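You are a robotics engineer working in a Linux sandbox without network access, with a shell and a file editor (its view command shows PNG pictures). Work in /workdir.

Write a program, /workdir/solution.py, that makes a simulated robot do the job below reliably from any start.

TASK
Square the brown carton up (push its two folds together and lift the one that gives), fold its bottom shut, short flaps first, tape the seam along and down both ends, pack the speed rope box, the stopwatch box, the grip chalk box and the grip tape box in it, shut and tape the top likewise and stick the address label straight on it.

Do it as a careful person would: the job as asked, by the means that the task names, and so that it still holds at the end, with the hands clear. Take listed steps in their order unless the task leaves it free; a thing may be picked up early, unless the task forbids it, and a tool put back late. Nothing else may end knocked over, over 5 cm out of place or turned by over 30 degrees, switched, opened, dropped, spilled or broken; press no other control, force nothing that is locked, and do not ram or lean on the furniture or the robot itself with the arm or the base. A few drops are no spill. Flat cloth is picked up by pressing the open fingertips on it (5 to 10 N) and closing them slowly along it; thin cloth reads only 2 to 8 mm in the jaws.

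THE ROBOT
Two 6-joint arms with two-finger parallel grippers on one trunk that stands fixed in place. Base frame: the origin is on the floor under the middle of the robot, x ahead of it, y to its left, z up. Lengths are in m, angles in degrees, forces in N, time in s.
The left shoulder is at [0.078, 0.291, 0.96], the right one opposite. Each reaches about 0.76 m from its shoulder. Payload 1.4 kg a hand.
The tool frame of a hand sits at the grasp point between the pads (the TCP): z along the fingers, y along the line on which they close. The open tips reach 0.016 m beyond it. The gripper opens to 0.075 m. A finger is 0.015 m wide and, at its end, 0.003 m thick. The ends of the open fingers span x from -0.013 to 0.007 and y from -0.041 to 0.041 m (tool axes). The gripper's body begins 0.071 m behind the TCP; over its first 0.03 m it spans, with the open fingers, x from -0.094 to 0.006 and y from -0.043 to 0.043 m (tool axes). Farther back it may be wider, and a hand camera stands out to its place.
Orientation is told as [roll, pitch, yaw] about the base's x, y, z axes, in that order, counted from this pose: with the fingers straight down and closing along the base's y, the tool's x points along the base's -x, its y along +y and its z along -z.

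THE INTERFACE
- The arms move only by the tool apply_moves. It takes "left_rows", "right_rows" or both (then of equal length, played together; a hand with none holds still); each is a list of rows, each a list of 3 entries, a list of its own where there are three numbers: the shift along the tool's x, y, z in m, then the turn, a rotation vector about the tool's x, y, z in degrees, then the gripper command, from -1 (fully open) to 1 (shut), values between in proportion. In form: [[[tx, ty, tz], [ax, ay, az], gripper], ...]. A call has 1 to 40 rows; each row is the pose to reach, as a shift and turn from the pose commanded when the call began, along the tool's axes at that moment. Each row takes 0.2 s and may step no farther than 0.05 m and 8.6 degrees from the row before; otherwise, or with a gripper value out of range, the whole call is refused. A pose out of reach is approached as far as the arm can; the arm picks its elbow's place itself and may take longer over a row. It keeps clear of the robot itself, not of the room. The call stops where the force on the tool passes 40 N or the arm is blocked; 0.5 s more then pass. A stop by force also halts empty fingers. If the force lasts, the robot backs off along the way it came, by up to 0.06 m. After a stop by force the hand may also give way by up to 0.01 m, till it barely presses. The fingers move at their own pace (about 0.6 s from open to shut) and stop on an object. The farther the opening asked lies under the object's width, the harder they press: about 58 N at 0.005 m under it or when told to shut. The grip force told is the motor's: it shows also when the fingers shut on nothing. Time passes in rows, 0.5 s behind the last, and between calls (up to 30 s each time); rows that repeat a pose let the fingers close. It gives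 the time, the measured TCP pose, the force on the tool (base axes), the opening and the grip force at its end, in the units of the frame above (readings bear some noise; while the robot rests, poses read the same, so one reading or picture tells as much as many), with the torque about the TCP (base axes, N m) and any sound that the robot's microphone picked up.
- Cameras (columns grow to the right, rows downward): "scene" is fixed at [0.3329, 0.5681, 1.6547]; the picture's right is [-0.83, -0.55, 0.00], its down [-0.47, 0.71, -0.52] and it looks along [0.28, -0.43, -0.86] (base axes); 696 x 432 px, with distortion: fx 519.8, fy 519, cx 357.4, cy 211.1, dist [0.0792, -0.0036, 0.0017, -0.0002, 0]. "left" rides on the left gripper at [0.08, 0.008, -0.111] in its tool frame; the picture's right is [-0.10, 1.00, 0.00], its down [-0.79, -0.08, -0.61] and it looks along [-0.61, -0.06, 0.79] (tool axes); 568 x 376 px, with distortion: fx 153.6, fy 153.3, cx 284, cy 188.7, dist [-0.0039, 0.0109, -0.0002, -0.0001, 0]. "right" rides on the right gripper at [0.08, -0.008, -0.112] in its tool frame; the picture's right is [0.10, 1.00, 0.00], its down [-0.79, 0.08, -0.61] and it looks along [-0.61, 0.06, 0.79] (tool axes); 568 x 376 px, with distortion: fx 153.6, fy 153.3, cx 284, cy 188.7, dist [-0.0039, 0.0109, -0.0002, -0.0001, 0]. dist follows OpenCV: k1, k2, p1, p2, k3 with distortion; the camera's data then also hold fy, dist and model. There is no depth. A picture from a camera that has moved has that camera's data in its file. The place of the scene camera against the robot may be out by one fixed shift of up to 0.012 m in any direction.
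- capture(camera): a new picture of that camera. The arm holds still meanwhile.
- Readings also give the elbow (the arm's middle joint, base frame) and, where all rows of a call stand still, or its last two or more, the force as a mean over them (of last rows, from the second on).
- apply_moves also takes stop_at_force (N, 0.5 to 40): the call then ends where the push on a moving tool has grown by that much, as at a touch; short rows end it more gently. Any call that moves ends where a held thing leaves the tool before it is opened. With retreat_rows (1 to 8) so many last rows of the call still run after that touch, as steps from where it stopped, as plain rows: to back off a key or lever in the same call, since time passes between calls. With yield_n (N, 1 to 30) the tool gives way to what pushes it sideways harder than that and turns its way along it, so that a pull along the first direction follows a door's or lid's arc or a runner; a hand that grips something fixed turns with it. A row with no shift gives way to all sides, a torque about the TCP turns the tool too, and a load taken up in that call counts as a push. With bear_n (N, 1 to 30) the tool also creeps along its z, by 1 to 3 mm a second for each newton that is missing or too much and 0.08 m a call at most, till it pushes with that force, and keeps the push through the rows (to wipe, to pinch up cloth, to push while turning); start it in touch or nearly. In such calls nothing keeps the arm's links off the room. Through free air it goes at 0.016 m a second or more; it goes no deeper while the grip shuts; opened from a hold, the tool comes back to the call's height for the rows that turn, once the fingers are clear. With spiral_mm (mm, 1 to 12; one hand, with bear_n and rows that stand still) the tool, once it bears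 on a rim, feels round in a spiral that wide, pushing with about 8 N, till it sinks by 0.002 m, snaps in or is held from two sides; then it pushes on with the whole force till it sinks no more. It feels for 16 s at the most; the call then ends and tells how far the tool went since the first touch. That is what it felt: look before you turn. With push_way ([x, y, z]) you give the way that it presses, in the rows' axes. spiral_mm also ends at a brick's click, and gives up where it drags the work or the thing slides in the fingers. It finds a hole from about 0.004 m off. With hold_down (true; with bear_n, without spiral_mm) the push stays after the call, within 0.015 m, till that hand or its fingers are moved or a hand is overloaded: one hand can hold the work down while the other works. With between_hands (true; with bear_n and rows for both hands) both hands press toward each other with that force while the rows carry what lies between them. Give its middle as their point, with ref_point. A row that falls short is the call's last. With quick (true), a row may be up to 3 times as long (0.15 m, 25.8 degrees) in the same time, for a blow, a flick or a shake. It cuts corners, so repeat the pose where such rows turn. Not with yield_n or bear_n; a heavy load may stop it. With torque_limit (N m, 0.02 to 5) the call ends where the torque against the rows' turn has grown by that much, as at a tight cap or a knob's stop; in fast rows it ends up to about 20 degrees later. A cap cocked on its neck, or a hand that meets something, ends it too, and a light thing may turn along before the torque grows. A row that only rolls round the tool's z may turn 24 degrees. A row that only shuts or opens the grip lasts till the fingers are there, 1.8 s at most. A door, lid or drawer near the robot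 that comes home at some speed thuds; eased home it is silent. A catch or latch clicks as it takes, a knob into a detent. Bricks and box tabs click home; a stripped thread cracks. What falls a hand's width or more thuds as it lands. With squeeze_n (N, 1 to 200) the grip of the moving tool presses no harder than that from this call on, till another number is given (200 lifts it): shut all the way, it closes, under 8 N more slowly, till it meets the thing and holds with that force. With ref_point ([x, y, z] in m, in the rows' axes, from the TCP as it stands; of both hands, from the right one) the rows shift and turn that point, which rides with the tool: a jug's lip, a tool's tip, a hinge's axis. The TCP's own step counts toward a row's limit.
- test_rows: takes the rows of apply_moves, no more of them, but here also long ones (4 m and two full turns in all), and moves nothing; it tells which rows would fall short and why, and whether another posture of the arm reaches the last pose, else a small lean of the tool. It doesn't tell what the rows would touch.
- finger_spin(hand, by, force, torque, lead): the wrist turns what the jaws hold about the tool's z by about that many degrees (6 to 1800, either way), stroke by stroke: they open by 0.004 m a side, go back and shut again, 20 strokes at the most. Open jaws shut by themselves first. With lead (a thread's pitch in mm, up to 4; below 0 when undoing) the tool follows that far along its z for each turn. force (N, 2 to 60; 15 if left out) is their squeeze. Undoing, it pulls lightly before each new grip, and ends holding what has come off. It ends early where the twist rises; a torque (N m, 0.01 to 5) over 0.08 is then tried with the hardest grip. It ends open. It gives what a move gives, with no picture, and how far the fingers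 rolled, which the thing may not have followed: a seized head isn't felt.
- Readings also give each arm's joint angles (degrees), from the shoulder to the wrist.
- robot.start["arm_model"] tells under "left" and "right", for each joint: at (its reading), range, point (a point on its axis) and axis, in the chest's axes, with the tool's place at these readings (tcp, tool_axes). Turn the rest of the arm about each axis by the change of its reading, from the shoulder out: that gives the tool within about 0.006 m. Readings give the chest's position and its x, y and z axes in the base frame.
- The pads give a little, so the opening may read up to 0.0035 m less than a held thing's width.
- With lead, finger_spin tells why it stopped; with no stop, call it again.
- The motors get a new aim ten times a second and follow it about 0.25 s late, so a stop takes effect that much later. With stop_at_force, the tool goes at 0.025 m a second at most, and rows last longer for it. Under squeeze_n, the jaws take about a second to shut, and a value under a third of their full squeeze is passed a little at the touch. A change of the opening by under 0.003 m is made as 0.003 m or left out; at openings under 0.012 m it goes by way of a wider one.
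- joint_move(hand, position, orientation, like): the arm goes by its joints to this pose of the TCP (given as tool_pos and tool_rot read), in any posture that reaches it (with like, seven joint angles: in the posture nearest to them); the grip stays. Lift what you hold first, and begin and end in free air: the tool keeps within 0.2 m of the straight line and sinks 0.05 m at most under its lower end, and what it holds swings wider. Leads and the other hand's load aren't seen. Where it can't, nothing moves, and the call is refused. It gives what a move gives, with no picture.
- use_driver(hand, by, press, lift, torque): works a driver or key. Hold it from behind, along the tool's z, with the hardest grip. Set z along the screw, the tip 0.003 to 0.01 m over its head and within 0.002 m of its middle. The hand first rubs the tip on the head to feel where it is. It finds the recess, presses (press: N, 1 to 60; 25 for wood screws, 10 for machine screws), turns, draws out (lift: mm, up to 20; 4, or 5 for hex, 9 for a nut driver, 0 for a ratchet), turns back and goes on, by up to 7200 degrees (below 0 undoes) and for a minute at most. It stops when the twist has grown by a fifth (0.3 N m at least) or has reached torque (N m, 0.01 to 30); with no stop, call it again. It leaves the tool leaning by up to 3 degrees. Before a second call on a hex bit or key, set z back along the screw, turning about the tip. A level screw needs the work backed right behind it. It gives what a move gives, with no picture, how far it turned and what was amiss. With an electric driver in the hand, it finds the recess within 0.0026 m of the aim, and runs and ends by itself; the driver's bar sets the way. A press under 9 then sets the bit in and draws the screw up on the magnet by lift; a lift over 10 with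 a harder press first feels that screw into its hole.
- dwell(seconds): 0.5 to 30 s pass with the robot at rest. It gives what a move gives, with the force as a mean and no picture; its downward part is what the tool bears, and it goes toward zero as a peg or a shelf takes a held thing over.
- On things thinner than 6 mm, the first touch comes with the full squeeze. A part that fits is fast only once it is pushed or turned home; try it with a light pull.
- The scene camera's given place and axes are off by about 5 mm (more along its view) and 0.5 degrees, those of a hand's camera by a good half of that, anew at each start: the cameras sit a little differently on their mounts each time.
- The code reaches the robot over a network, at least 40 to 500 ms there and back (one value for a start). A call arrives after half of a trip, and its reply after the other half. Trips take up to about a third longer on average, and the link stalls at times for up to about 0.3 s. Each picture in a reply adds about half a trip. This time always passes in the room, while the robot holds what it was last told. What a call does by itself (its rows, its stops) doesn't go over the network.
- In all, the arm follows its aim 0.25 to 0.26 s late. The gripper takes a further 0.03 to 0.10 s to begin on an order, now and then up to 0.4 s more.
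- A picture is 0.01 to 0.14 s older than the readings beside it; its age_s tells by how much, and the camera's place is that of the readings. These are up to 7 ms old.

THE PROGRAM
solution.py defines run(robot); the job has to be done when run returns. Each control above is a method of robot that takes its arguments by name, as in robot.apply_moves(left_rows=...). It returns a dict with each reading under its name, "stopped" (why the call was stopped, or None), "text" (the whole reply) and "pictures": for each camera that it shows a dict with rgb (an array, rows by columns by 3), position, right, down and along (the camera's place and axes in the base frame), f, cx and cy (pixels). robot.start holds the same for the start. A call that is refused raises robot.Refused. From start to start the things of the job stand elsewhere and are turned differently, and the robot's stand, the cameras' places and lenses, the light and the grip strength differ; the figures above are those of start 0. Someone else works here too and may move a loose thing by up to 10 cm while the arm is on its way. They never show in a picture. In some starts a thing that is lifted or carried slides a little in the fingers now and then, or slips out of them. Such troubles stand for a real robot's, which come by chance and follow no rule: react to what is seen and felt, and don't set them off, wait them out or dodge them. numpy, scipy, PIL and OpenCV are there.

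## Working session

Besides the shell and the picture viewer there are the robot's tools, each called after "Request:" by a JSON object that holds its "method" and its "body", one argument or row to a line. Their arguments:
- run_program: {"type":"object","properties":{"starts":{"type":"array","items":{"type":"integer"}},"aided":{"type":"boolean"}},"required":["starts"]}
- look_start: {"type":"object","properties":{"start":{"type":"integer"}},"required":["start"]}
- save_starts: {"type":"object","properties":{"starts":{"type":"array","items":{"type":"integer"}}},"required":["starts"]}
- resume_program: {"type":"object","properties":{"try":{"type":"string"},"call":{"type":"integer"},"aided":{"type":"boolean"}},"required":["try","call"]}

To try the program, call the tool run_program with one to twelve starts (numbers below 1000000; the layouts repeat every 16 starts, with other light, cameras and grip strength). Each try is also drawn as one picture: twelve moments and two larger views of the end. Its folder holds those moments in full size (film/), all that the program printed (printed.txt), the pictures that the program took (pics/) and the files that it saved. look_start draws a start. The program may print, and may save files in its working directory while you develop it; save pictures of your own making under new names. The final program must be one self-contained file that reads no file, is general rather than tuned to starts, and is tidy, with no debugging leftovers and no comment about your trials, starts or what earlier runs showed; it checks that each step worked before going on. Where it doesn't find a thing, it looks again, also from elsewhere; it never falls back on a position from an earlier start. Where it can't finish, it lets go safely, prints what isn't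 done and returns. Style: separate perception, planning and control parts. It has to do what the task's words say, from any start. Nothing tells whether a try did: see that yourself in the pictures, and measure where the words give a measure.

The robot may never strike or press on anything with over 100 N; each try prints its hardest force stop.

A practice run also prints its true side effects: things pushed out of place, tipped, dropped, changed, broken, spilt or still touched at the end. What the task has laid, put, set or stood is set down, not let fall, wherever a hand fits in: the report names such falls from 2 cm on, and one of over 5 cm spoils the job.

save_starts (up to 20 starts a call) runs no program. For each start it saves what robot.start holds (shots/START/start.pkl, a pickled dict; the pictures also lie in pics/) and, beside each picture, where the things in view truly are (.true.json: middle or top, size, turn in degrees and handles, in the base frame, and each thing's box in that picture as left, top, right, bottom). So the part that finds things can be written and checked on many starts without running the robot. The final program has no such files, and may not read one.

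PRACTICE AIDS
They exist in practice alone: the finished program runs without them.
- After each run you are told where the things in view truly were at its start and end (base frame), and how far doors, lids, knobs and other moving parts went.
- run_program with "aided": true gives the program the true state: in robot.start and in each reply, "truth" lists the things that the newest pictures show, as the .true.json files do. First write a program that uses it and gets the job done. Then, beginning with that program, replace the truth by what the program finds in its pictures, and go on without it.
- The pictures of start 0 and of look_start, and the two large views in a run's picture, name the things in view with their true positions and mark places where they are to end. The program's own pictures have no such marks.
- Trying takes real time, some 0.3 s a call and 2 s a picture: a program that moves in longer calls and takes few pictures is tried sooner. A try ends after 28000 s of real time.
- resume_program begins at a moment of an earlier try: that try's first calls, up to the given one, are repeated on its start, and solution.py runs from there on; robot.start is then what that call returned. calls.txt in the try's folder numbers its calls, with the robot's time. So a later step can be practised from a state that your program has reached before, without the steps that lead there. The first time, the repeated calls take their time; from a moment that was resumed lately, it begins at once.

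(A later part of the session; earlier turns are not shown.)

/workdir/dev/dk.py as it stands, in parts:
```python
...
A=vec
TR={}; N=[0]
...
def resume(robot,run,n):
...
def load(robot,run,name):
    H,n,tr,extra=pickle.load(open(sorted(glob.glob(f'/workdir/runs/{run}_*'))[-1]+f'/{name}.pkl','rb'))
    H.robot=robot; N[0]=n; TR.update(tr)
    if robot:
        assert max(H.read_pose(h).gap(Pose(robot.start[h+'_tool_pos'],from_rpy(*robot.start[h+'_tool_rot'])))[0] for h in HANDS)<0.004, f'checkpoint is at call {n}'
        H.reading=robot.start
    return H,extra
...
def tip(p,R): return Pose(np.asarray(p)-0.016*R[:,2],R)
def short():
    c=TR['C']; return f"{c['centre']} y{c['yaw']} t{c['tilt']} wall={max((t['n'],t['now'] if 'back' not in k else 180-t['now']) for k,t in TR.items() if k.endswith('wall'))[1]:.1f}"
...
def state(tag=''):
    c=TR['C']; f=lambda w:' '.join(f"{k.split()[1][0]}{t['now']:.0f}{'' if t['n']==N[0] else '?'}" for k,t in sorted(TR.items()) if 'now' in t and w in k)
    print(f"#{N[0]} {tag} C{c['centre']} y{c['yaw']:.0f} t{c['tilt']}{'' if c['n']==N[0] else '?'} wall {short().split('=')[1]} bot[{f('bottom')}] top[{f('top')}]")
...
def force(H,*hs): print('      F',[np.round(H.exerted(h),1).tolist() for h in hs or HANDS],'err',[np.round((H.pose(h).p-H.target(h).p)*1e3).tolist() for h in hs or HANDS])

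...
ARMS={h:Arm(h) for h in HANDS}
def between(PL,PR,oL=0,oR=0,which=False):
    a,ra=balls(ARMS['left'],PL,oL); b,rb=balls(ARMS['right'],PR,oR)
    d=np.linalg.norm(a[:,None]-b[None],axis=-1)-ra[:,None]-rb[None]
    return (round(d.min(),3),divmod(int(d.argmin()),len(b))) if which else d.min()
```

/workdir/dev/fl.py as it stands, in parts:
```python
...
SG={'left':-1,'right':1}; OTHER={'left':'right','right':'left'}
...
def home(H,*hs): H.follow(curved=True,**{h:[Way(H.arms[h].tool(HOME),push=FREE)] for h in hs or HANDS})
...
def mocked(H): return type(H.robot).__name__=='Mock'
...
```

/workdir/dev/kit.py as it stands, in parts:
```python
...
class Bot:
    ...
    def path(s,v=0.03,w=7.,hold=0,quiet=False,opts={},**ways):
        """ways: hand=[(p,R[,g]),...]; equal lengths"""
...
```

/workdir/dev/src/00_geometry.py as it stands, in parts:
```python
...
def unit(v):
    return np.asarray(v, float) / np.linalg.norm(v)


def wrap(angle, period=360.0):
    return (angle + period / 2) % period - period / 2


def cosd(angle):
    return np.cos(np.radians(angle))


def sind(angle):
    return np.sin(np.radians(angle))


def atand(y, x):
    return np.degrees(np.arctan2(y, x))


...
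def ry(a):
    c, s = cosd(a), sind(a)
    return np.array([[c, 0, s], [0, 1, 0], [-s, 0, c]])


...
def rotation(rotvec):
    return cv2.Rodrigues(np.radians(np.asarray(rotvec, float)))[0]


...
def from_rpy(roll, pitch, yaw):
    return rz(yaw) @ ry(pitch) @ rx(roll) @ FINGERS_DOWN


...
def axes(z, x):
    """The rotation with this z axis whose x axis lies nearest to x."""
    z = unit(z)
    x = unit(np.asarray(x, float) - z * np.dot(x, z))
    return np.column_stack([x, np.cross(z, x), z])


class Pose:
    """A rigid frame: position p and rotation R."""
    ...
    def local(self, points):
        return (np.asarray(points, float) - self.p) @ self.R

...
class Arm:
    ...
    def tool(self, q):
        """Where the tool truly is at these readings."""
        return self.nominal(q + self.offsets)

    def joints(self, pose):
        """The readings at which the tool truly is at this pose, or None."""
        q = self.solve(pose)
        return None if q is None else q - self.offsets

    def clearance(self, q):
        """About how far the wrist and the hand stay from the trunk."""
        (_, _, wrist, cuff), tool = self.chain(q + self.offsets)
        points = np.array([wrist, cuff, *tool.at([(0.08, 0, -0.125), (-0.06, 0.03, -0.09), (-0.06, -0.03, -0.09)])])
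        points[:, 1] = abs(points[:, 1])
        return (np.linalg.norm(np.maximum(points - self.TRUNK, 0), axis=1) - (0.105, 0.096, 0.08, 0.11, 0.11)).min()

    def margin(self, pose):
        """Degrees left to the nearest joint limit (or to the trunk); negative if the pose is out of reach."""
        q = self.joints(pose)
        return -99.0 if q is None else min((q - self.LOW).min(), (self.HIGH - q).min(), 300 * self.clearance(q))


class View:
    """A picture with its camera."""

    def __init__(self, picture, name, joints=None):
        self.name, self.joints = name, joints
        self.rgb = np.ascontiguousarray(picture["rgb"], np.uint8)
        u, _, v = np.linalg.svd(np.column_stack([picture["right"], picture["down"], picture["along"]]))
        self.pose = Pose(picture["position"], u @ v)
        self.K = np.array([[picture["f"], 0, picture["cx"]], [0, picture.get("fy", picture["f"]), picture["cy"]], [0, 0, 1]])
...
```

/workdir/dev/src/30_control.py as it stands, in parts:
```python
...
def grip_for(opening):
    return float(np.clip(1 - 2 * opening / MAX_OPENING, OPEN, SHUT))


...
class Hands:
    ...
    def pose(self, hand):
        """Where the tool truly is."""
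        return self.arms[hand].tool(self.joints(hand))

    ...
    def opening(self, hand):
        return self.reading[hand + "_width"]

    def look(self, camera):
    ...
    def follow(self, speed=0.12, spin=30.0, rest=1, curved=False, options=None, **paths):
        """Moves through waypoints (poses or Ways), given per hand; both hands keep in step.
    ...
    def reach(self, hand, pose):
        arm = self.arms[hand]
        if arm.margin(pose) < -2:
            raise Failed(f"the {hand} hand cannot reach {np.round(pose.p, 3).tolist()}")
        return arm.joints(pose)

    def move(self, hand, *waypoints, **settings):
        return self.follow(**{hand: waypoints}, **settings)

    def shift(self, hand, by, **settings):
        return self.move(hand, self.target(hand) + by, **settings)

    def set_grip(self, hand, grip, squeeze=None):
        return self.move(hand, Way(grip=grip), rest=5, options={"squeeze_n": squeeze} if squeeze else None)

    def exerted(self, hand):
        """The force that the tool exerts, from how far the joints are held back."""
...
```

```bash
cd /workdir
cat > solution.py <<'E'
import sys; sys.path.insert(0,'/workdir/dev')
from fl import *
def run(robot):
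    H=resume(robot,'063',399)
    def see(tag): H.look('scene'); state(tag); force(H)
    def seq(*ws,**k): H.follow(**{h:[w[h] for w in ws] for h in HANDS},**k)
    B=Pose((0.4515,-0.0705,0.772),rz(-3))
    def ways(th,M=0,off=0,r=0.052):
        w={}
        for h in HANDS:
            s=SG[h]; out=-s*B.R[:,1]; n=cosd(th)*out-sind(th)*Z
            R=B.R@from_rpy(s*np.interp(th,(0,60),(0,10)),-15,0)
            w[h]=Way(tip(B.at(0,-s*0.076,0.048)+r*(sind(th)*out+cosd(th)*Z)-(0.006+off)*n,R),SHUT,M/r*n)
        return w
    print(between(ways(0,0,0.008)['left'].pose,ways(0,0,0.008)['right'].pose))
    seq(ways(0,0,0.0,0.12),curved=True); seq(ways(0,0,0.006,0.08),ways(0,0,0.006,0.06),speed=0.05,rest=2); see('in')
    seq(ways(10,0.08),ways(20,0.12),ways(30,0.15),speed=0.04,rest=2); see(30)
    seq(ways(45,0.18),ways(60,0.2),speed=0.04,rest=2); see(60)
    seq(ways(75,0.22),ways(90,0.24),ways(100,0.25),speed=0.04,rest=2); see(100)
    seq(ways(80,0.1),ways(60,0),ways(40,0),speed=0.04,rest=2); see('back')
    home(H); see('end')
E
python3 dev/mock.py -v | head -3
```

```text
mock ok, calls 412 clock 739.5
0.003999999999999997
#402 in C[0.451, -0.147, 0.772] y177 t90? wall 87.4 bot[b90? f90? l90? r90?] top[b1? f0? l-0? r0?]
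```

```bash
cd /workdir; sed -i 's/np.interp(th,(0,60),(0,10))/np.interp(th,(0,60),(6,10))/; s/ways(0,0,0.008)/ways(0,0,0.01)/g; s/seq(ways(0,0,0.0,0.12),curved=True); seq(ways(0,0,0.006,0.08),ways(0,0,0.006,0.06)/seq(ways(0,0,0.0,0.12),curved=True); seq(ways(0,0,0.008,0.08),ways(0,0,0.008,0.06)/' solution.py; python3 dev/mock.py -v | head -2
```

```text
mock ok, calls 412 clock 739.5
0.02194919938514793
```

Request:
{"method": "resume_program", "body": {
  "try": "063_start9",
  "call": 399,
  "aided": true
}}

```text
start 9: the program ran to its end; ended at 743 s after 13 calls; force stops 0; side effects: none; picture: runs/064_start9/film.png
truly, at the start (base frame, m): brown carton middle [0.385, 0.005, 0.724], turned -90.0 degrees; speed rope box middle [0.447, 0.346, 0.738], turned 101.0 degrees; brown carton inside top [0.343, 0.005, 0.8], turned -90.0 degrees; stopwatch box middle [0.315, 0.2, 0.734], turned 3.0 degrees; grip chalk box middle [0.476, 0.181, 0.738], turned 15.0 degrees; grip tape box middle [0.598, 0.126, 0.737], turned -85.0 degrees; address label middle [0.586, -0.26, 0.795], turned -90.0 degrees; red tape gun middle [0.414, -0.426, 0.749], turned 10.0 degrees; brown carton left bottom flap middle [0.303, 0.03, 0.73], turned to 0.0 degrees (shut 90.0, open 0.0); brown carton left wall middle [0.385, 0.03, 0.73], turned to 2.0 degrees (shut 90.0, open 0.0); brown carton front bottom flap middle [0.299, 0.005, 0.724], turned to 0.0 degrees (shut 90.0, open 0.0); brown carton left top flap middle [0.467, 0.03, 0.73], turned to 0.0 degrees (shut 90.0, open 0.0); brown carton front top flap middle [0.471, 0.005, 0.724], turned to 0.0 degrees (shut 90.0, open 0.0); brown carton right bottom flap middle [0.303, -0.17, 0.726], turned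 to -0.0 degrees (shut 90.0, open 0.0); game ball middle [0.305, -0.715, 0.733], turned 90.0 degrees; brown carton right wall middle [0.385, -0.17, 0.726], turned to 2.0 degrees (shut 90.0, open 0.0)
truly, at the end (base frame, m): brown carton middle [0.451, -0.084, 0.772], turned 178.0 degrees; speed rope box middle [0.447, 0.346, 0.738], turned 101.0 degrees; brown carton inside top [0.453, -0.007, 0.73], turned 178.0 degrees; stopwatch box middle [0.315, 0.2, 0.734], turned 3.0 degrees; grip chalk box middle [0.476, 0.181, 0.738], turned 15.0 degrees; grip tape box middle [0.598, 0.126, 0.737], turned -85.0 degrees; address label middle [0.586, -0.26, 0.795], turned -90.0 degrees; brown carton front top flap middle [0.45, -0.111, 0.847], turned to -45.2 degrees (shut 90.0, open 0.0); brown carton back top flap middle [0.449, 0.08, 0.857], turned to -16.5 degrees (shut 90.0, open 0.0); red tape gun middle [0.423, -0.441, 0.749], turned 56.0 degrees; brown carton back wall middle [0.449, 0.07, 0.772], turned to 92.6 degrees (shut 90.0, open 0.0); brown carton right top flap middle [0.348, -0.004, 0.854], turned to 0.3 degrees (shut 90.0, open 0.0); brown carton left top flap middle [0.552, -0.01, 0.854], turned to -0.0 degrees (shut 90.0, open 0.0); label feeder middle [0.626, -0.26, 0.757], turned -90.0 degrees; brown carton right wall middle [0.348, -0.004, 0.772], turned to 87.4 degrees (shut 90.0, open 0.0); brown carton front bottom flap middle [0.452, -0.046, 0.724], turned to 90.0 degrees (shut 90.0, open 0.0)
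truly, parts that move: brown carton left bottom flap turns from 90 (shut) to 0 (open) degrees: 0 at the start, 0 to 89.8 on the way, 89.8 at the end; brown carton left wall turns from 90 (shut) to 0 (open) degrees: 2 at the start, 2 to 87.4 on the way, 87.4 at the end; brown carton front bottom flap turns from 90 (shut) to 0 (open) degrees: 0 at the start, 0 to 90.1 on the way, 90 at the end; brown carton left top flap turns from 90 (shut) to 0 (open) degrees: 0 at the start, 0 to 0 on the way, -0 at the end; brown carton front top flap turns from 90 (shut) to 0 (open) degrees: 0 at the start, -87.6 to 0.3 on the way, -45.2 at the end; brown carton right bottom flap turns from 90 (shut) to 0 (open) degrees: -0 at the start, -0 to 89.8 on the way, 89.8 at the end; brown carton right wall turns from 90 (shut) to 0 (open) degrees: 2 at the start, 2 to 87.4 on the way, 87.4 at the end; brown carton back wall turns from 90 (shut) to 0 (open) degrees: 92.6 at the start, 92.6 to 92.6 on the way, 92.6 at the end
0.02194919938514793
#402 in C[0.451, -0.147, 0.772] y177 t90 wall 87.4 bot[b90 f90 l90? r90] top[b-0 f-0 l-0 r0]
      F [[0.3, -0.4, -1.7], [-0.3, -0.0, 0.6]] err [[1.0, 0.0, 2.0], [1.0, -1.0, -2.0]]
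#404 30 C[0.451, -0.147, 0.772] y177 t90 wall 87.4 bot[b90 f90 l90? r90] top[b-17 f-18 l-0 r0]
      F [[0.5, 3.6, -2.2], [0.2, -3.6, -3.0]] err [[-0.0, -9.0, 4.0], [2.0, 7.0, 4.0]]
#406 60 C[0.451, -0.147, 0.772] y177 t90 wall 87.4 bot[b90 f90 l90? r90] top[b-30 f-38 l-0 r0]
      F [[1.0, 4.2, -5.4], [0.2, -3.9, -5.4]] err [[-0.0, -18.0, 13.0], [2.0, 12.0, 7.0]]
#408 100 C[0.451, -0.146, 0.772] y177 t90 wall 87.4 bot[b90 f90 l90 r90?] top[b-36 f-88 l-0 r0]
      F [[1.0, 4.6, -6.3], [-0.1, -0.9, -4.3]] err [[2.0, -40.0, 18.0], [1.0, 9.0, 2.0]]
#410 back C[0.451, -0.1, 0.772] y179 t90 wall 87.4 bot[b90 f90? l90 r90?] top[b-16 f-45 l-0 r0]
      F [[0.1, -0.1, 0.2], [0.3, 0.3, 0.3]] err [[-1.0, 0.0, -2.0], [-3.0, -2.0, -2.0]]
#412 end C[0.451, -0.084, 0.772] y178 t90 wall 87.4 bot[b90? f90 l90? r90?] top[b-16 f-45 l-0 r0]
      F [[0.3, 0.1, -0.2], [0.2, 0.2, 0.4]] err [[-2.0, 0.0, -0.0], [-3.0, -1.0, -1.0]]
```

```bash
cd /workdir
cat dev/an9.py | head -12; cat > dev/an27.py <<'E'
from fl import *
import json
def truth(k):
    T={}
    for f in glob.glob(f'/workdir/shots/{k}/**/*.true.json',recursive=True):
        d=json.load(open(f)); d=d if isinstance(d,list) else d.get('things',d)
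        for t in d: T[t['name']]=t
    return T
if __name__=='__main__':
  for k in range(16):
    T=truth(k); s=f'{k:2d} '
    for n in('speed rope box','stopwatch box','grip chalk box','grip tape box'):
        if n not in T: s+=' ?'.ljust(34); continue
        t=T[n]; c=A(*t['centre']); best={}
        for h in HANDS:
            ok=[lam for lam in range(-45,46,5) if any(ARMS[h].margin(tip(c+0.004*Z,rz(t['yaw']+f)@from_rpy(0,lam,0)))>3 for f in(0,180))]
            best[h]=f'{h[0]}{min(ok)}..{max(ok)}' if ok else '-'
        s+=f" ({c[0]:.2f},{c[1]:.2f},{t['yaw']:.0f}) {best['left']} {best['right']}".ljust(38)
    print(s)
E
cd dev; python3 an27.py
```

```text
import sys; sys.path.insert(0,'/workdir/dev')
from dk import *
def truth(k):
    T={}
    for c in ('scene','left','right'):
        d=json.load(open(f'/workdir/shots/{k}/pics/000_{c}.true.json'))
        for t in (d if isinstance(d,list) else d['things']): T[t['name']]=t
    return T
if __name__=='__main__':
  ims=[]; res=0.0028
  for k in range(16):
    s=pickle.load(open(f'shots/{k}/start.pkl','rb')); T=truth(k)
 0  (0.68,0.26,-22) l-45..-35 -           (0.45,0.22,-116) l-45..45 r-45..-35   (0.76,0.12,-25) - -                   (0.51,0.37,161) l-45..5 -            
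 1  (0.37,0.24,163) l-45..35 -            (0.36,0.11,106) l-45..35 r-45..-5     (0.46,0.13,-37) l-45..10 -            (0.63,-0.07,-94) - -                 
 2  (0.39,0.28,138) l-45..35 -            (0.43,0.15,12) l-45..20 r-45..-25     (0.54,0.30,156) l-45..0 -             (0.62,0.08,-139) - r-45..-45         
 3  (0.52,0.32,65) l-45..45 -             (0.39,0.18,100) l-45..45 r-45..-25    (0.70,-0.03,-16) - -                  (0.64,0.22,117) l-45..-30 -          
 4  (0.46,0.23,-10) l-45..15 -            (0.50,0.11,5) l-45..0 r-45..-30       (0.68,0.21,-171) l-45..-35 -          (0.67,0.11,-22) l-45..-35 -          
 5  (0.36,0.33,129) l-45..45 -            (0.37,0.19,110) l-45..45 r-45..-30    (0.51,0.19,-17) l-45..5 -             (0.54,0.32,36) l-45..0 -             
 6  (0.46,0.35,28) l-45..20 -             (0.32,0.20,-13) l-25..40 -            (0.28,0.29,153) l-35..45 -            (0.49,0.23,42) l-45..45 r-45..-45    
 7  (0.29,0.31,-157) l-15..45 -           (0.60,0.15,96) l-45..45 -             (0.42,0.28,-72) l-45..45 -            (0.59,0.33,-101) l-45..45 -          
 8  (0.44,0.36,121) l-45..45 -            (0.29,0.41,177) l-45..45 -            (0.27,0.27,-44) l-35..45 -            (0.57,0.26,-171) l-45..-5 -          
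 9  (0.45,0.35,101) l-45..45 -            (0.32,0.20,3) l-15..45 r5..15         (0.48,0.18,15) l-45..15 r-45..-40     (0.60,0.13,-85) l-45..45 -           
10  (0.39,0.15,1) l-45..25 r-45..-20      (0.61,0.28,-6) l-45..-15 -            (0.57,0.14,2) l-45..-10 -             (0.68,-0.07,67) - -                  
11  (0.51,0.33,135) l-45..15 -            (0.53,0.17,-103) l-45..45 -           (0.70,0.21,110) - -                   (0.71,-0.06,-12) - -                 
12  (0.40,0.19,-15) l-45..25 -            (0.33,0.07,14) l-25..40 r-25..10      (0.51,0.08,163) l-45..-5 r-45..45     (0.61,-0.25,-134) - r-45..-15        
13  (0.36,0.39,-102) l-45..45 -           (0.28,0.24,-53) l-45..45 r-45..45     (0.45,0.31,-107) l-45..45 -           (0.52,0.23,2) l-45..5 -              
14  (0.45,0.24,102) l-45..45 -            (0.71,0.26,60) - -                    (0.61,0.14,45) l-45..45 -             (0.74,0.14,-109) - -                 
15  (0.41,0.29,156) l-45..30 -            (0.41,0.17,153) l-45..20 -            (0.53,0.10,-50) l-45..-5 -            (0.66,0.21,-159) l-45..-30 -         
```

```bash
cd /workdir; cat dev/an22.py; python3 - <<'E'
import sys; sys.path.insert(0,'/workdir/dev')
from an9 import *
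T=truth(0)
for k,t in T.items():
    if 'flap' not in k and 'wall' not in k: print({a:b for a,b in t.items() if a!='box'})
names=set()
for k in range(16): names|=set(truth(k))
print([n for n in names if 'carton' not in n])
E
```

```text
import sys; sys.path.insert(0,'/workdir/dev')
from an9 import *
res=0.003; x1,y1=0.95,0.6; ims=[]
def px(p): return (int((y1-p[1])/res),int((x1-p[0])/res))
def rect(im,c,s,yaw,col,t=1):
    P=Pose((c[0],c[1],0),rz(yaw)); cv2.polylines(im,[np.array([px(P.at(a*s[0]/2,b*s[1]/2,0)) for a,b in((1,1),(1,-1),(-1,-1),(-1,1))])],True,col,t)
for k in range(16):
    s=pickle.load(open(f'shots/{k}/start.pkl','rb')); T=truth(k)
    v=View(s['pictures']['scene'],'scene'); im=np.ascontiguousarray(ortho(v,0.2,x1,-0.65,y1,0.722,res))
    for n,t in T.items():
        if 'size' in t and 'carton' not in n.replace('carton leaflet',''): rect(im,t['centre'],t['size'],t['yaw'],(255,0,0) if 'label' in n else (0,0,255))
    rect(im,(0.49,-0.08),(0.205,0.155),145,(255,255,0))
    cv2.putText(im,str(k),(3,18),0,0.6,(255,0,255),2); ims.append(im)
tile(ims,'v/a.png',4,1)
{'name': 'brown carton', 'centre': [0.466, 0.002, 0.724], 'size': [0.2, 0.096, 0.004], 'yaw': -81.0, 'tilt': 0, 'foot_top_z': [0.722, 0.725]}
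{'name': 'speed rope box', 'centre': [0.679, 0.26, 0.738], 'size': [0.15, 0.048, 0.036], 'yaw': -22.0, 'tilt': 0, 'foot_top_z': [0.72, 0.756]}
{'name': 'brown carton inside', 'top': [0.424, -0.004, 0.8], 'size': [0.188, 0.138], 'yaw': -81.0}
{'name': 'stopwatch box', 'centre': [0.445, 0.216, 0.734], 'size': [0.085, 0.056, 0.028], 'yaw': -116.0, 'tilt': 0, 'foot_top_z': [0.72, 0.748]}
{'name': 'grip chalk box', 'centre': [0.757, 0.123, 0.738], 'size': [0.07, 0.052, 0.036], 'yaw': -25.0, 'tilt': 0, 'foot_top_z': [0.72, 0.756]}
{'name': 'grip tape box', 'centre': [0.513, 0.374, 0.737], 'size': [0.09, 0.046, 0.034], 'yaw': 161.0, 'tilt': 0, 'foot_top_z': [0.72, 0.754]}
{'name': 'address label', 'centre': [0.783, -0.256, 0.795], 'size': [0.06, 0.085, 0.0], 'yaw': -75.0, 'tilt': 0, 'foot_top_z': [0.794, 0.796]}
['label feeder', 'address label', 'bearing clip', 'red tape gun', 'speed rope box', 'stopwatch box', 'grip chalk box', 'grip tape box', 'rod grip', 'striker rod', 'game ball']
```

```bash
cd /workdir; python3 dev/an22.py
```

```text
(no output)
```

View /workdir/v/a.png

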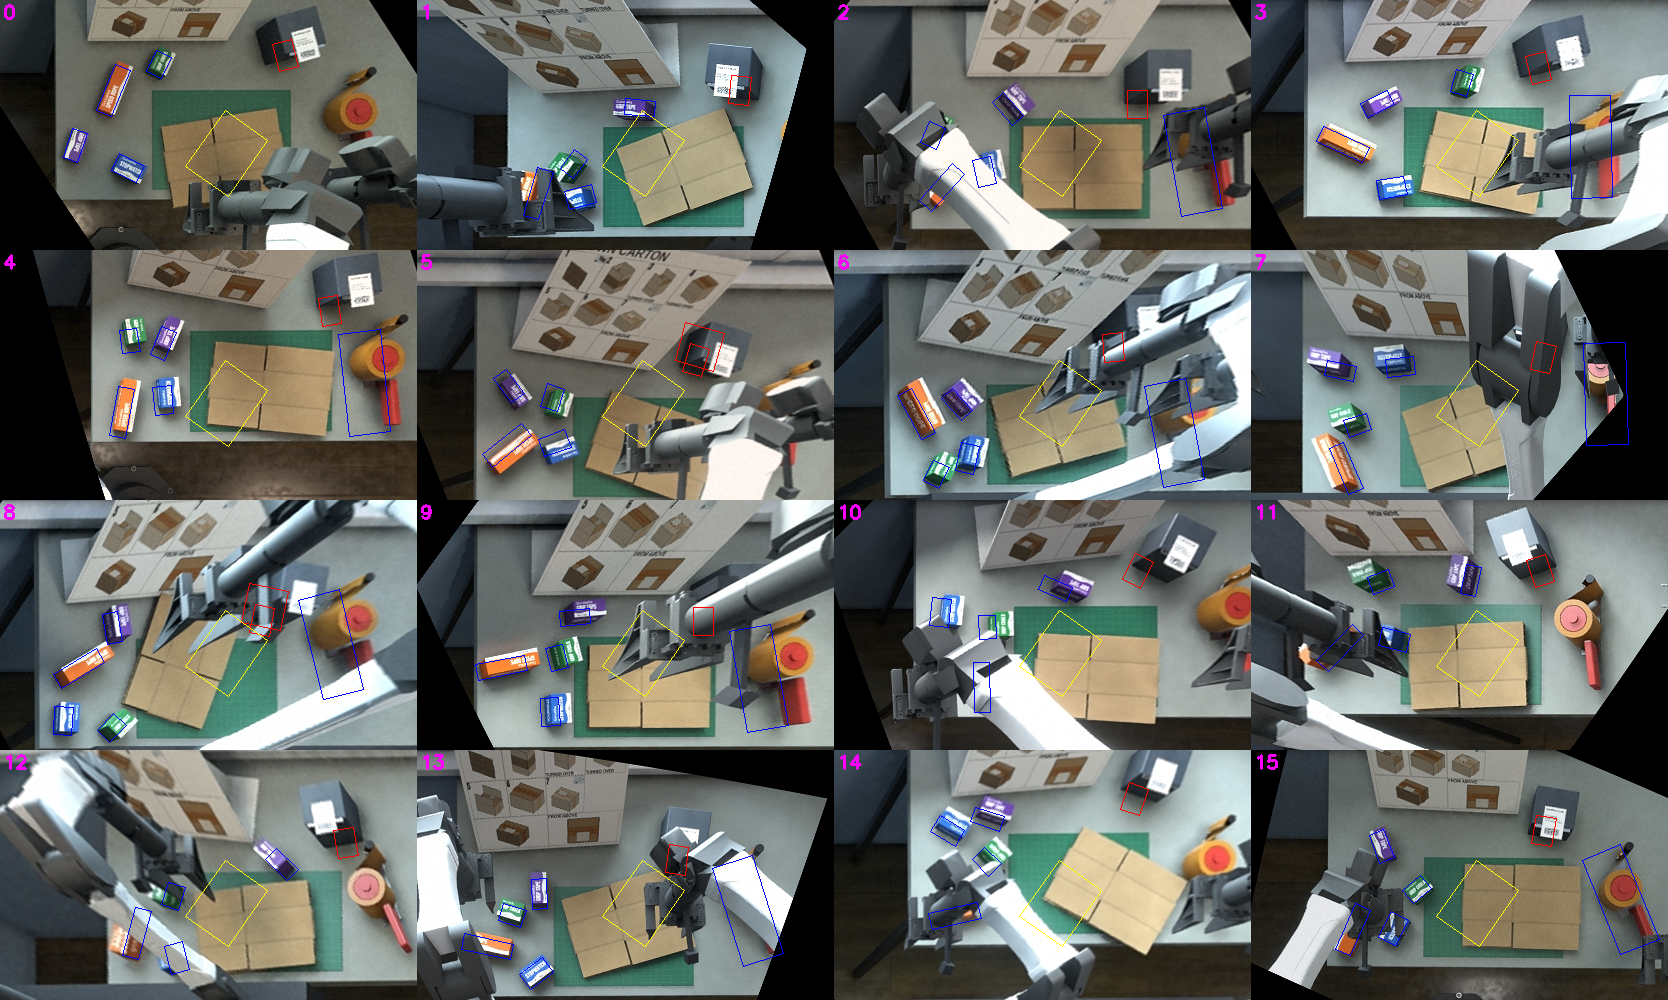

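```bash
cd /workdir/dev; cat > an27.py <<'E'
from fl import *
from an9 import truth
for k in range(16):
    T=truth(k)
    for n in('speed rope box','stopwatch box','grip chalk box','grip tape box'):
        t=T[n]; c=A(*t['centre']); o={}
        for h in HANDS:
            best=None
            L=t['size'][0]/2-0.018
            for roll in (0,5,-5,10,-10,15,-15,20,-20):
              for dyaw in (0,8,-8):
                ok=[(abs(lam),lam,off) for lam in range(-50,46,5) for f in (0,180) for off in(0,L,-L) if ARMS[h].margin(tip(c+off*rz(t['yaw'])[:,0],rz(t['yaw']+f+dyaw)@rx(roll)@from_rpy(0,lam,0)))>3]
                if ok and best is None: best=(roll,dyaw,min(ok)[1])
            o[h[0]]=best
        if o['l'] is None or o['l'][:2]!=(0,0) or c[1]<0.05: print(k,n,c[:2],t['yaw'],o)
E
python3 an27.py
```

```text
0 grip chalk box [0.757 0.123] -25.0 {'l': (0, 8, -50), 'r': None}
1 grip tape box [ 0.627 -0.068] -94.0 {'l': (15, 8, -45), 'r': (0, -8, 30)}
3 grip chalk box [ 0.701 -0.032] -16.0 {'l': (-10, 0, -50), 'r': (5, 8, -50)}
10 grip tape box [ 0.684 -0.065] 67.0 {'l': None, 'r': (0, -8, -45)}
11 grip chalk box [0.704 0.21 ] 110.0 {'l': (10, 8, -45), 'r': None}
11 grip tape box [ 0.709 -0.061] -12.0 {'l': None, 'r': (0, 0, -50)}
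12 grip tape box [ 0.606 -0.246] -134.0 {'l': None, 'r': (0, 0, -10)}
14 stopwatch box [0.707 0.259] 60.0 {'l': (10, -8, 30), 'r': None}
14 grip tape box [0.742 0.14 ] -109.0 {'l': None, 'r': None}
```

```bash
cd /workdir
cat >> dev/fl.py <<'E'
def topbody():
    c=TR['C']; a=float(short().split('=')[1]); F=Pose(c['centre'],rz(c['yaw'])); up=c['centre'][2]<0.81
    p=F.at(0.076*cosd(a),0.076*sind(a)*(-1 if up else 1),0); return Pose((*p[:2],0.772 if up else 0.846),rz(wrap(c['yaw']+45,180)-45))
def hinge(B,i):
    """0:+x short, 1:+y long, 2:-x short, 3:-y long; x along hinge, y inward"""
    R=rz(90+90*i); return B@Pose(-R[:,1]*(0.076 if i%2 else 0.101)+Z*(0.048 if i%2 else 0.044),R)
class Pusher:
    def __init__(s,F,sign,hold,w=0,r=0.052): s.F,s.sign,s.hold,s.w,s.r=F,sign,hold,w,r
    def n(s,th): return s.sign*s.F.R@A(0,cosd(th),-sind(th))
    def stand(s,th,R): n=s.n(th); return (0.002+0.0075*abs(R[:,0]@n)+0.003*abs(R[:,1]@n))*n
    def way(s,th,M=0,gap=0,r=None):
        r=r or s.r; R=s.hold(th); n=s.n(th)
        return Way(tip(s.F.at(s.w,r*sind(th),r*cosd(th))-s.stand(th,R)-gap*n,R),SHUT,M/r*n)
    def angle(s,P,th):
        l=s.F.local(P.at(TIP)+s.stand(th,P.R)); return atand(l[1],l[2]),np.hypot(l[1],l[2])
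def swing(H,P,start,goal,M=0.22,step=20,see=None):
    sg=np.sign(goal-start); at={h:start for h in P}; Ms={h:M for h in P}; done=0
    for k in range(12):
        th={h:sg*min(sg*goal,sg*at[h]+step,sg*np.mean(list(at.values()))+step) for h in P}
        H.follow(speed=0.04,rest=2,**{h:[P[h].way(th[h],Ms[h])] for h in P}); o=''
        for h in P:
            at[h],r=P[h].angle(H.pose(h),th[h]); Ms[h]=float(np.clip(Ms[h]+0.006*sg*(th[h]-at[h]),0.1,0.5)); o+=f' {h[0]} cmd {th[h]:.0f} at {at[h]:.0f} r {r*1e3:.0f} M {Ms[h]:.2f}'
        print(o)
        if see and k%2: see(k)
        if all(sg*(goal-a)<4 for a in at.values()): break
E
cat > solution.py <<'E'
import sys; sys.path.insert(0,'/workdir/dev')
from fl import *
def run(robot):
    H=resume(robot,'063',399)
    def see(tag): H.look('scene'); state(tag)
    B=topbody(); print(B.p,B.yaw)
    P={h:Pusher(hinge(B,1 if h=='left' else 3),-1,lambda th,s=SG[h]:B.R@from_rpy(s*np.interp(-th,(0,60),(6,0)),-15,0)) for h in HANDS}
    def both(*a,**k): return {h:[P[h].way(*x) for x in a] for h in HANDS}
    H.follow(curved=True,**both((0,0,0.002,0.12))); H.follow(speed=0.05,**both((0,0,0.009,0.08),(0,0,0.009,0.056)))
    swing(H,P,0,-104,see=see); see('bent')
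    H.follow(speed=0.05,**both((-85,0.1),(-65,0),(-50,0),(-50,0,0.03,0.07))); see('free')
    home(H); see('home')
    B=topbody(); h='right'; g=lambda B,up=0:hinge(B,2)@Pose((0,0,0.055+up),axes((0,0,-1),(1,0,0))@ry(-20))
    print(ARMS[h].joints(g(B)))
    H.move(h,Way(g(B,0.06),grip_for(0.05)),curved=True); H.move(h,g(B),speed=0.06,rest=2); H.set_grip(h,SHUT,30); print(H.opening(h))
    E=Pose((0.485,-0.07,0.772),rz(-35)); H.load[h]=(0.9,g(B).local(B.p))
    H.move(h,g(B,0.004),g(E,0.004),speed=0.05,spin=20); H.load[h]=None; H.move(h,g(E),rest=2); see('carried')
    H.move(h,*[Way(grip=grip_for(w)) for w in (0.015,0.03)],rest=2); H.shift(h,0.06*Z); home(H); see('end'); H.look('left'); H.look('right'); B=topbody(); print(B.p,B.yaw)
E
python3 dev/mock.py -v | grep -v '^#'
```

```text
mock ok, calls 422 clock 756.9
[ 0.4515 -0.071   0.772 ] -3.0000000000000004
 l cmd -20 at -51 r 76 M 0.10 r cmd -20 at -49 r 71 M 0.10
 l cmd -70 at -72 r 63 M 0.10 r cmd -69 at -88 r 59 M 0.10
 l cmd -92 at -112 r 62 M 0.10 r cmd -100 at -115 r 59 M 0.10
[ 37.0443  20.3626 105.0657  41.3922  74.8212 -48.192 ]
0.0
[ 0.4515 -0.071   0.772 ] -3.0000000000000004
```

Request:
{"method": "resume_program", "body": {
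  "try": "063_start9",
  "call": 399,
  "aided": true
}}

```text
start 9: the program ran to its end; ended at 769 s after 28 calls; force stops 0; side effects: none; picture: runs/065_start9/film.png
truly, at the start (base frame, m): brown carton middle [0.385, 0.005, 0.724], turned -90.0 degrees; speed rope box middle [0.447, 0.346, 0.738], turned 101.0 degrees; brown carton inside top [0.343, 0.005, 0.8], turned -90.0 degrees; stopwatch box middle [0.315, 0.2, 0.734], turned 3.0 degrees; grip chalk box middle [0.476, 0.181, 0.738], turned 15.0 degrees; grip tape box middle [0.598, 0.126, 0.737], turned -85.0 degrees; address label middle [0.586, -0.26, 0.795], turned -90.0 degrees; red tape gun middle [0.414, -0.426, 0.749], turned 10.0 degrees; brown carton left bottom flap middle [0.303, 0.03, 0.73], turned to 0.0 degrees (shut 90.0, open 0.0); brown carton left wall middle [0.385, 0.03, 0.73], turned to 2.0 degrees (shut 90.0, open 0.0); brown carton front bottom flap middle [0.299, 0.005, 0.724], turned to 0.0 degrees (shut 90.0, open 0.0); brown carton left top flap middle [0.467, 0.03, 0.73], turned to 0.0 degrees (shut 90.0, open 0.0); brown carton front top flap middle [0.471, 0.005, 0.724], turned to 0.0 degrees (shut 90.0, open 0.0); brown carton right bottom flap middle [0.303, -0.17, 0.726], turned to -0.0 degrees (shut 90.0, open 0.0); game ball middle [0.305, -0.715, 0.733], turned 90.0 degrees; brown carton right wall middle [0.385, -0.17, 0.726], turned to 2.0 degrees (shut 90.0, open 0.0)
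truly, at the end (base frame, m): brown carton middle [0.441, -0.141, 0.772], turned 142.0 degrees; speed rope box middle [0.447, 0.346, 0.738], turned 101.0 degrees; brown carton inside top [0.488, -0.08, 0.73], turned 142.0 degrees; stopwatch box middle [0.315, 0.2, 0.734], turned 3.0 degrees; grip chalk box middle [0.476, 0.181, 0.738], turned 15.0 degrees; grip tape box middle [0.598, 0.126, 0.737], turned -85.0 degrees; address label middle [0.586, -0.26, 0.795], turned -90.0 degrees; brown carton front top flap middle [0.423, -0.164, 0.845], turned to -49.9 degrees (shut 90.0, open 0.0); brown carton left top flap middle [0.566, -0.141, 0.854], turned to -0.0 degrees (shut 90.0, open 0.0); brown carton right top flap middle [0.405, -0.015, 0.854], turned to -0.7 degrees (shut 90.0, open 0.0); red tape gun middle [0.423, -0.441, 0.749], turned 56.0 degrees; brown carton left wall middle [0.566, -0.141, 0.772], turned to 87.4 degrees (shut 90.0, open 0.0); brown carton front bottom flap middle [0.465, -0.111, 0.724], turned to 90.0 degrees (shut 90.0, open 0.0); label feeder middle [0.626, -0.26, 0.757], turned -90.0 degrees; brown carton back top flap middle [0.55, 0.009, 0.842], turned to -54.4 degrees (shut 90.0, open 0.0); brown carton left bottom flap middle [0.535, -0.119, 0.727], turned to 89.7 degrees (shut 90.0, open 0.0)
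truly, parts that move: brown carton left bottom flap turns from 90 (shut) to 0 (open) degrees: 0 at the start, 0 to 89.8 on the way, 89.7 at the end; brown carton left wall turns from 90 (shut) to 0 (open) degrees: 2 at the start, 2 to 87.4 on the way, 87.4 at the end; brown carton front bottom flap turns from 90 (shut) to 0 (open) degrees: 0 at the start, 0 to 90.1 on the way, 90 at the end; brown carton left top flap turns from 90 (shut) to 0 (open) degrees: 0 at the start, 0 to 0 on the way, -0 at the end; brown carton front top flap turns from 90 (shut) to 0 (open) degrees: 0 at the start, -94.7 to 0.3 on the way, -49.9 at the end; brown carton right bottom flap turns from 90 (shut) to 0 (open) degrees: -0 at the start, -0 to 89.8 on the way, 89.7 at the end; brown carton right wall turns from 90 (shut) to 0 (open) degrees: 2 at the start, 2 to 87.4 on the way, 87.4 at the end; brown carton right top flap turns from 90 (shut) to 0 (open) degrees: 0.3 at the start, -2.2 to 0.3 on the way, -0.7 at the end
[ 0.4515 -0.071   0.772 ] -3.0000000000000004
 l cmd -20 at -19 r 51 M 0.22 r cmd -20 at -17 r 51 M 0.24
 l cmd -38 at -22 r 49 M 0.32 r cmd -37 at -32 r 50 M 0.27
#404 1 C[0.448, -0.146, 0.772] y178 t90 wall 87.4 bot[b90 f90? l90 r90] top[b-17 f-28 l-0 r0]
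 l cmd -42 at -35 r 48 M 0.36 r cmd -47 at -45 r 49 M 0.28
 l cmd -55 at -60 r 49 M 0.33 r cmd -60 at -59 r 49 M 0.28
#407 3 C[0.448, -0.146, 0.772] y178 t90 wall 87.4 bot[b90 f90 l90? r90] top[b-54 f-53 l-0 r0]
 l cmd -80 at -85 r 49 M 0.30 r cmd -79 at -81 r 50 M 0.27
 l cmd -103 at -109 r 45 M 0.27 r cmd -101 at -104 r 48 M 0.25
#410 5 C[0.448, -0.146, 0.772] y178 t90 wall 87.4 bot[b90 f90 l90? r90] top[b-103 f-95 l-0 r0]
#411 bent C[0.448, -0.146, 0.772] y178 t90 wall 87.4 bot[b90 f90 l90? r90] top[b-103 f-95 l-0 r0]
#413 free C[0.449, -0.147, 0.772] y177 t90 wall 87.4 bot[b90 f90 l90? r90] top[b-55 f-50 l-0 r0]
#415 home C[0.449, -0.147, 0.772] y177 t90 wall 87.4 bot[b90? f90 l90? r90] top[b-55 f-50 l-0 r0]
[ 37.2352  20.0295 105.532   41.2086  74.8648 -47.9994]
0.0029
#421 carried C[0.441, -0.141, 0.772] y142 t90 wall 87.4 bot[b90 f90? l90 r90] top[b-54 f-50 l-0 r-1]
#425 end C[0.441, -0.141, 0.772] y142 t90 wall 87.4 bot[b90? f90? l90 r90] top[b-54 f-50 l-0 r-1]
[ 0.485  -0.0791  0.772 ] -38.0
```

```bash
cd /workdir; cat >> dev/fl.py <<'E'
BOX={'rope':('speed rope box',A(0.15,0.048,0.036)),'watch':('stopwatch box',A(0.085,0.056,0.028)),'chalk':('grip chalk box',A(0.07,0.052,0.036)),'tape':('grip tape box',A(0.09,0.046,0.034))}
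def truebox(n): t=TR[BOX[n][0]]; return Pose(t['centre'],rz(t['yaw']))
def boxgrasp(n,off,depth,lean): return tip(A(off,0,BOX[n][1][2]/2-depth),from_rpy(0,lean,0))
def boxes(B):
    print('    ',' | '.join(f"{n} {np.round(B.local(TR[f]['centre'])*1e3+A(0,0,42)).astype(int).tolist()} y{wrap(TR[f]['yaw']-B.yaw,180):.0f} t{TR[f]['tilt']}{'' if TR[f]['n']==N[0] else '?'}" for n,(f,s) in BOX.items() if np.linalg.norm(B.local(TR[f]['centre'])[:2])<0.13))
def grab(H,h,P,width,squeeze=15):
    H.move(h,Way(P+0.07*Z,grip_for(min(0.075,width+0.022))),curved=True); H.move(h,P,speed=0.06,rest=2); H.set_grip(h,SHUT,squeeze); print('  grab',h,H.opening(h),H.reading[h+'_gripper_force'])
def ferry(H,n,S):
    h='left'; b=truebox(n); size=BOX[n][1]; best=None
    for f in (0,180):
      for f2 in (0,180):
        for lean in (0,-15,15,-30,30,-45):
            g=boxgrasp(n,0,0.02,lean); P=b@Pose(FREE,rz(f))@g; Q=Pose((*S.p[:2],0.722+size[2]/2),S.R@rz(f2))@g
            m=min(20,*(ARMS[h].margin(x) for x in (P,P+0.07*Z,Q,Q+0.07*Z)))-0.1*abs(lean)
            if best is None or m>best[0]: best=(m,P,Q)
    m,P,Q=best; grab(H,h,P,size[1]); H.shift(h,0.07*Z,rest=3); print('  weight',np.round(H.exerted(h),1))
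    H.move(h,Q+0.07*Z,curved=True); H.move(h,Q,speed=0.06,rest=2); H.set_grip(h,grip_for(size[1]+0.018)); H.shift(h,0.07*Z); H.move(h,H.arms[h].tool(A(-15,10,85,65,90,0)),curved=True)
E
cat > solution.py <<'E'
import sys; sys.path.insert(0,'/workdir/dev')
from fl import *
def run(robot):
    H=resume(robot,'065',427); h='right'
    def see(tag): H.look(h); state(tag); boxes(topbody()); force(H,h)
    S=Pose((0.32,0.06,0.72),rz(52))
    ferry(H,'rope',S); H.look(h); b=truebox('rope')
    if mocked(H): b=S+0.02*Z
    b=Pose(b.p,rz(wrap(b.yaw-50,180)+50)); g=boxgrasp('rope',-0.05,0.013,20)
    grab(H,h,b@g,0.048); B=topbody(); H.load[h]=(1.0,g.local(FREE))
    D=B@Pose((-0.007,0.016,-0.042+0.018)); up=lambda z,t:(D+z*Z)@Pose(g.p,ry(-t)@g.R)
    P=b@g; H.move(h,P+0.03*Z,Pose(P.p+0.19*Z,b.R@ry(-20)@g.R)); see('lifted'); print(TR['speed rope box'])
    H.move(h,up(0.185,15),curved=True,rest=2); see('over')
    H.move(h,up(0.11,10),up(0.06,0),speed=0.06,rest=2); see('in'); H.move(h,up(0,0),speed=0.04,rest=2); see('down'); H.load[h]=None
    H.set_grip(h,grip_for(0.058)); H.move(h,up(0.06,0),up(0.11,10),up(0.16,15),speed=0.08); see('out')
    B=topbody(); cross=lambda x,y,z:B@tip(A(x,y,z-0.772),from_rpy(0,0,90))
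    H.move(h,Way(cross(0,-0.025,0.91),OPEN),curved=True); H.move(h,cross(0,-0.022,0.757),speed=0.06,rest=2); see('beside')
    H.move(h,cross(0,0.017,0.757),speed=0.03,rest=2); see('pushed'); H.move(h,cross(0,0,0.76),cross(0,-0.02,0.91)); home(H,h); see('end'); H.look('scene')
E
python3 dev/mock.py
```

```text
  grab left 0.0 34.2
  weight [ 0.9 -1.7 -5.3]

opbody(); H.load[h]=(1.0,g.local(FREE))
    ~~~~^^^^^^^^^^^^^^^
  File "/workdir/dev/fl.py", line 123, in grab
    H.move(h,Way(P+0.07*Z,grip_for(min(0.075,width+0.022))),curved=True); H.move(h,P,speed=0.06,rest=2); H.set_grip(h,SHUT,squeeze); print('  grab',h,H.opening(h),H.reading[h+'_gripper_force'])
    ~~~~~~^^^^^^^^^^^^^^^^^^^^^^^^^^^^^^^^^^^^^^^^^^^^^^^^^^^^^^^^^^^^^^
  File "/workdir/dev/src/30_control.py", line 166, in move
    return self.follow(**{hand: waypoints}, **settings)
           ~~~~~~~~~~~^^^^^^^^^^^^^^^^^^^^^^^^^^^^^^^^^
  File "/workdir/dev/src/30_control.py", line 145, in follow
    q = self.reach(hand, pose) if way.pose else q_before
        ~~~~~~~~~~^^^^^^^^^^^^
  File "/workdir/dev/src/30_control.py", line 162, in reach
    raise Failed(f"the {hand} hand cannot reach {np.round(pose.p, 3).tolist()}")
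sol.Failed: the right hand cannot reach [0.293, 0.025, 0.83]
```

```bash
cd /workdir/dev; cat > an28.py <<'E'
from fl import *
a=ARMS['right']
for j7 in (0,60,90):
  print('J7',j7)
  for z in (0.74,0.755,0.8,0.85,0.92):
    print(' z',z,[max([l for l in range(-60,40,2) if a.margin(tip(A(0.06+r,-0.3,z),ry(l)@from_rpy(0,0,j7)))>2],default=None) for r in (0.3,0.35,0.4,0.45,0.5,0.55,0.6,0.65,0.7,0.74)])
E
python3 an28.py
```

```text
J7 0
 z 0.74 [38, 28, 18, 8, -4, -14, -26, -36, -50, None]
 z 0.755 [36, 28, 18, 8, -4, -14, -26, -38, -50, None]
 z 0.8 [32, 24, 16, 6, -4, -16, -26, -38, -50, None]
 z 0.85 [26, 18, 10, 2, -8, -18, -30, -40, -52, None]
 z 0.92 [16, 8, 2, -6, -14, -24, -34, -44, -56, None]
J7 60
 z 0.74 [38, 30, 22, 12, 2, -10, -20, -32, -46, -60]
 z 0.755 [38, 30, 22, 12, 2, -10, -22, -32, -46, -60]
 z 0.8 [34, 26, 18, 10, 0, -12, -22, -34, -46, -58]
 z 0.85 [28, 20, 14, 6, -4, -14, -24, -36, -48, -60]
 z 0.92 [16, 10, 4, -2, -10, -20, -30, -40, -52, None]
J7 90
 z 0.74 [38, 34, 24, 16, 6, -4, -16, -28, -42, -56]
 z 0.755 [38, 32, 24, 16, 6, -6, -16, -28, -42, -56]
 z 0.8 [36, 28, 20, 12, 4, -6, -18, -30, -42, -54]
 z 0.85 [30, 22, 16, 8, 0, -10, -20, -32, -44, -56]
 z 0.92 [16, 12, 6, 2, -6, -14, -24, -36, -48, -58]
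```

```bash
cd /workdir
cat >> dev/fl.py <<'E'
def carry(H,h,B,E,weight=0.9,see=None):
    g=lambda B,up=0:hinge(B,2)@Pose((0,0,0.055+up),axes((0,0,-1),(1,0,0))@ry(-20))
    H.move(h,Way(g(B,0.06),grip_for(0.05)),curved=True); H.move(h,g(B),speed=0.06,rest=2); H.set_grip(h,SHUT,30)
    H.load[h]=(0.9,g(B).local(B.p))
    H.move(h,g(B,0.004),g(E,0.004),speed=0.05,spin=20); H.load[h]=None; H.move(h,g(E),rest=2)
    if see: see('carried')
    H.move(h,*[Way(grip=grip_for(w)) for w in (0.015,0.03)],rest=2); H.shift(h,0.06*Z)
E
cat > solution.py <<'E'
import sys; sys.path.insert(0,'/workdir/dev')
from fl import *
def run(robot):
    H=resume(robot,'065',415); h='right'
    def see(tag): H.look(h); state(tag); boxes(topbody()); force(H,h)
    E=Pose((0.42,-0.175,0.772)); carry(H,h,topbody(),E); home(H,h); see('carried')
    S=Pose((0.38,0.05,0.72))
    ferry(H,'rope',S); H.look(h); b=truebox('rope'); B=topbody()
    if mocked(H): b=S+0.02*Z; B=E
    b=Pose(b.p,rz(wrap(b.yaw,180))); g=boxgrasp('rope',-0.05,0.013,20)
    P=b@g; H.move(h,Way(Pose(P.p+0.07*Z,ry(-8)@P.R),grip_for(0.07)),curved=True); H.move(h,P,speed=0.06,rest=2); H.set_grip(h,SHUT,15); print(H.opening(h))
    H.load[h]=(1.0,g.local(FREE))
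    D=B@Pose((-0.007,-0.016,-0.042+0.018)); up=lambda z,t:(D+z*Z)@Pose(g.p,ry(-t)@g.R)
    H.move(h,P+0.02*Z,Pose(P.p+0.19*Z,b.R@ry(-20)@g.R),rest=2); see('lifted'); print(TR['speed rope box'])
    H.move(h,up(0.175,12),curved=True,rest=2); see('over')
    H.move(h,up(0.11,8),up(0.06,0),speed=0.06,rest=2); see('in'); H.move(h,up(0,0),speed=0.04,rest=2); see('down'); H.load[h]=None
    H.set_grip(h,grip_for(0.058)); H.move(h,up(0.06,0),up(0.11,8),up(0.16,12),speed=0.08); see('out')
    if not mocked(H): B=topbody()
    cross=lambda x,y,z:B@tip(A(x,y,z-0.772),from_rpy(0,0,-90))
    H.move(h,Way(cross(0,0.025,0.91),OPEN),curved=True); H.move(h,cross(0,0.022,0.757),speed=0.06,rest=2); see('beside')
    H.move(h,cross(0,-0.017,0.757),speed=0.03,rest=2); see('pushed'); H.move(h,cross(0,0,0.76),cross(0,0.02,0.91)); home(H,h); see('end'); H.look('scene')
E
python3 dev/mock.py
```

```text
#424 carried C[0.449, -0.147, 0.772] y177 t90? wall 87.4 bot[b90? f90? l90? r90?] top[b-55? f-50? l-0? r0?]
     
      F [[0.6, 0.7, -0.1]] err [[-0.0, -4.0, -3.0]]
  grab left 0.0 34.6
  weight [ 0.9 -1.7 -5.3]
0.0

redirect_stdout(out): runpy.run_path('/workdir/solution.py')['run'](m)
                                          ~~~~~~~~~~~~~~~~~~~~~~~~~~~~~~~~~~~~~~~~~~~~~^^^
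  File "/workdir/solution.py", line 14, in run
    H.move(h,P+0.02*Z,Pose(P.p+0.19*Z,b.R@ry(-20)@g.R),rest=2); see('lifted'); print(TR['speed rope box'])
    ~~~~~~^^^^^^^^^^^^^^^^^^^^^^^^^^^^^^^^^^^^^^^^^^^^^^^^^^^^
  File "/workdir/dev/src/30_control.py", line 166, in move
    return self.follow(**{hand: waypoints}, **settings)
           ~~~~~~~~~~~^^^^^^^^^^^^^^^^^^^^^^^^^^^^^^^^^
  File "/workdir/dev/src/30_control.py", line 145, in follow
    q = self.reach(hand, pose) if way.pose else q_before
        ~~~~~~~~~~^^^^^^^^^^^^
  File "/workdir/dev/src/30_control.py", line 162, in reach
    raise Failed(f"the {hand} hand cannot reach {np.round(pose.p, 3).tolist()}")
sol.Failed: the right hand cannot reach [0.335, 0.05, 0.95]
```

```bash
cd /workdir; python3 - <<'E'
import re
p='dev/src/00_geometry.py'; s=open(p).read()
s=s.replace('''        return -99.0 if q is None else min((q - self.LOW).min(), (self.HIGH - q).min(), 300 * self.clearance(q))
''','''        return -99.0 if q is None else min((q - self.LOW).min(), (self.HIGH - q).min(), 300 * self.clearance(q))

    def eased(self, pose, margin=3.0):
        """The pose, leaning toward the shoulder as little as it takes to be within reach."""
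        across = unit(np.cross(pose.p - self.base, Z))
        for lean in range(0, 50, 2):
            leaning = Pose(pose.p, rotation(lean * across) @ pose.R)
            if self.margin(leaning) >= margin:
                return leaning
        return pose
''')
open(p,'w').write(s)
s=open('solution.py').read()
s=s.replace("H.move(h,P+0.02*Z,Pose(P.p+0.19*Z,b.R@ry(-20)@g.R),rest=2)","H.move(h,ez(P+0.02*Z),ez(P+0.19*Z),rest=2)").replace("h='right'\n","h='right'; ez=H.arms[h].eased\n",1).replace("Way(Pose(P.p+0.07*Z,ry(-8)@P.R),","Way(ez(P+0.07*Z),")
s=s.replace("up=lambda z,t:(D+z*Z)@Pose(g.p,ry(-t)@g.R)","up=lambda z,t:ez((D+z*Z)@g)").replace("cross=lambda x,y,z:B@tip(A(x,y,z-0.772),from_rpy(0,0,-90))","cross=lambda x,y,z:ez(B@tip(A(x,y,z-0.772),from_rpy(0,0,-90)))")
open('solution.py','w').write(s)
E
python3 dev/mock.py
```

```text
mock ok, calls 457 clock 833.3
```

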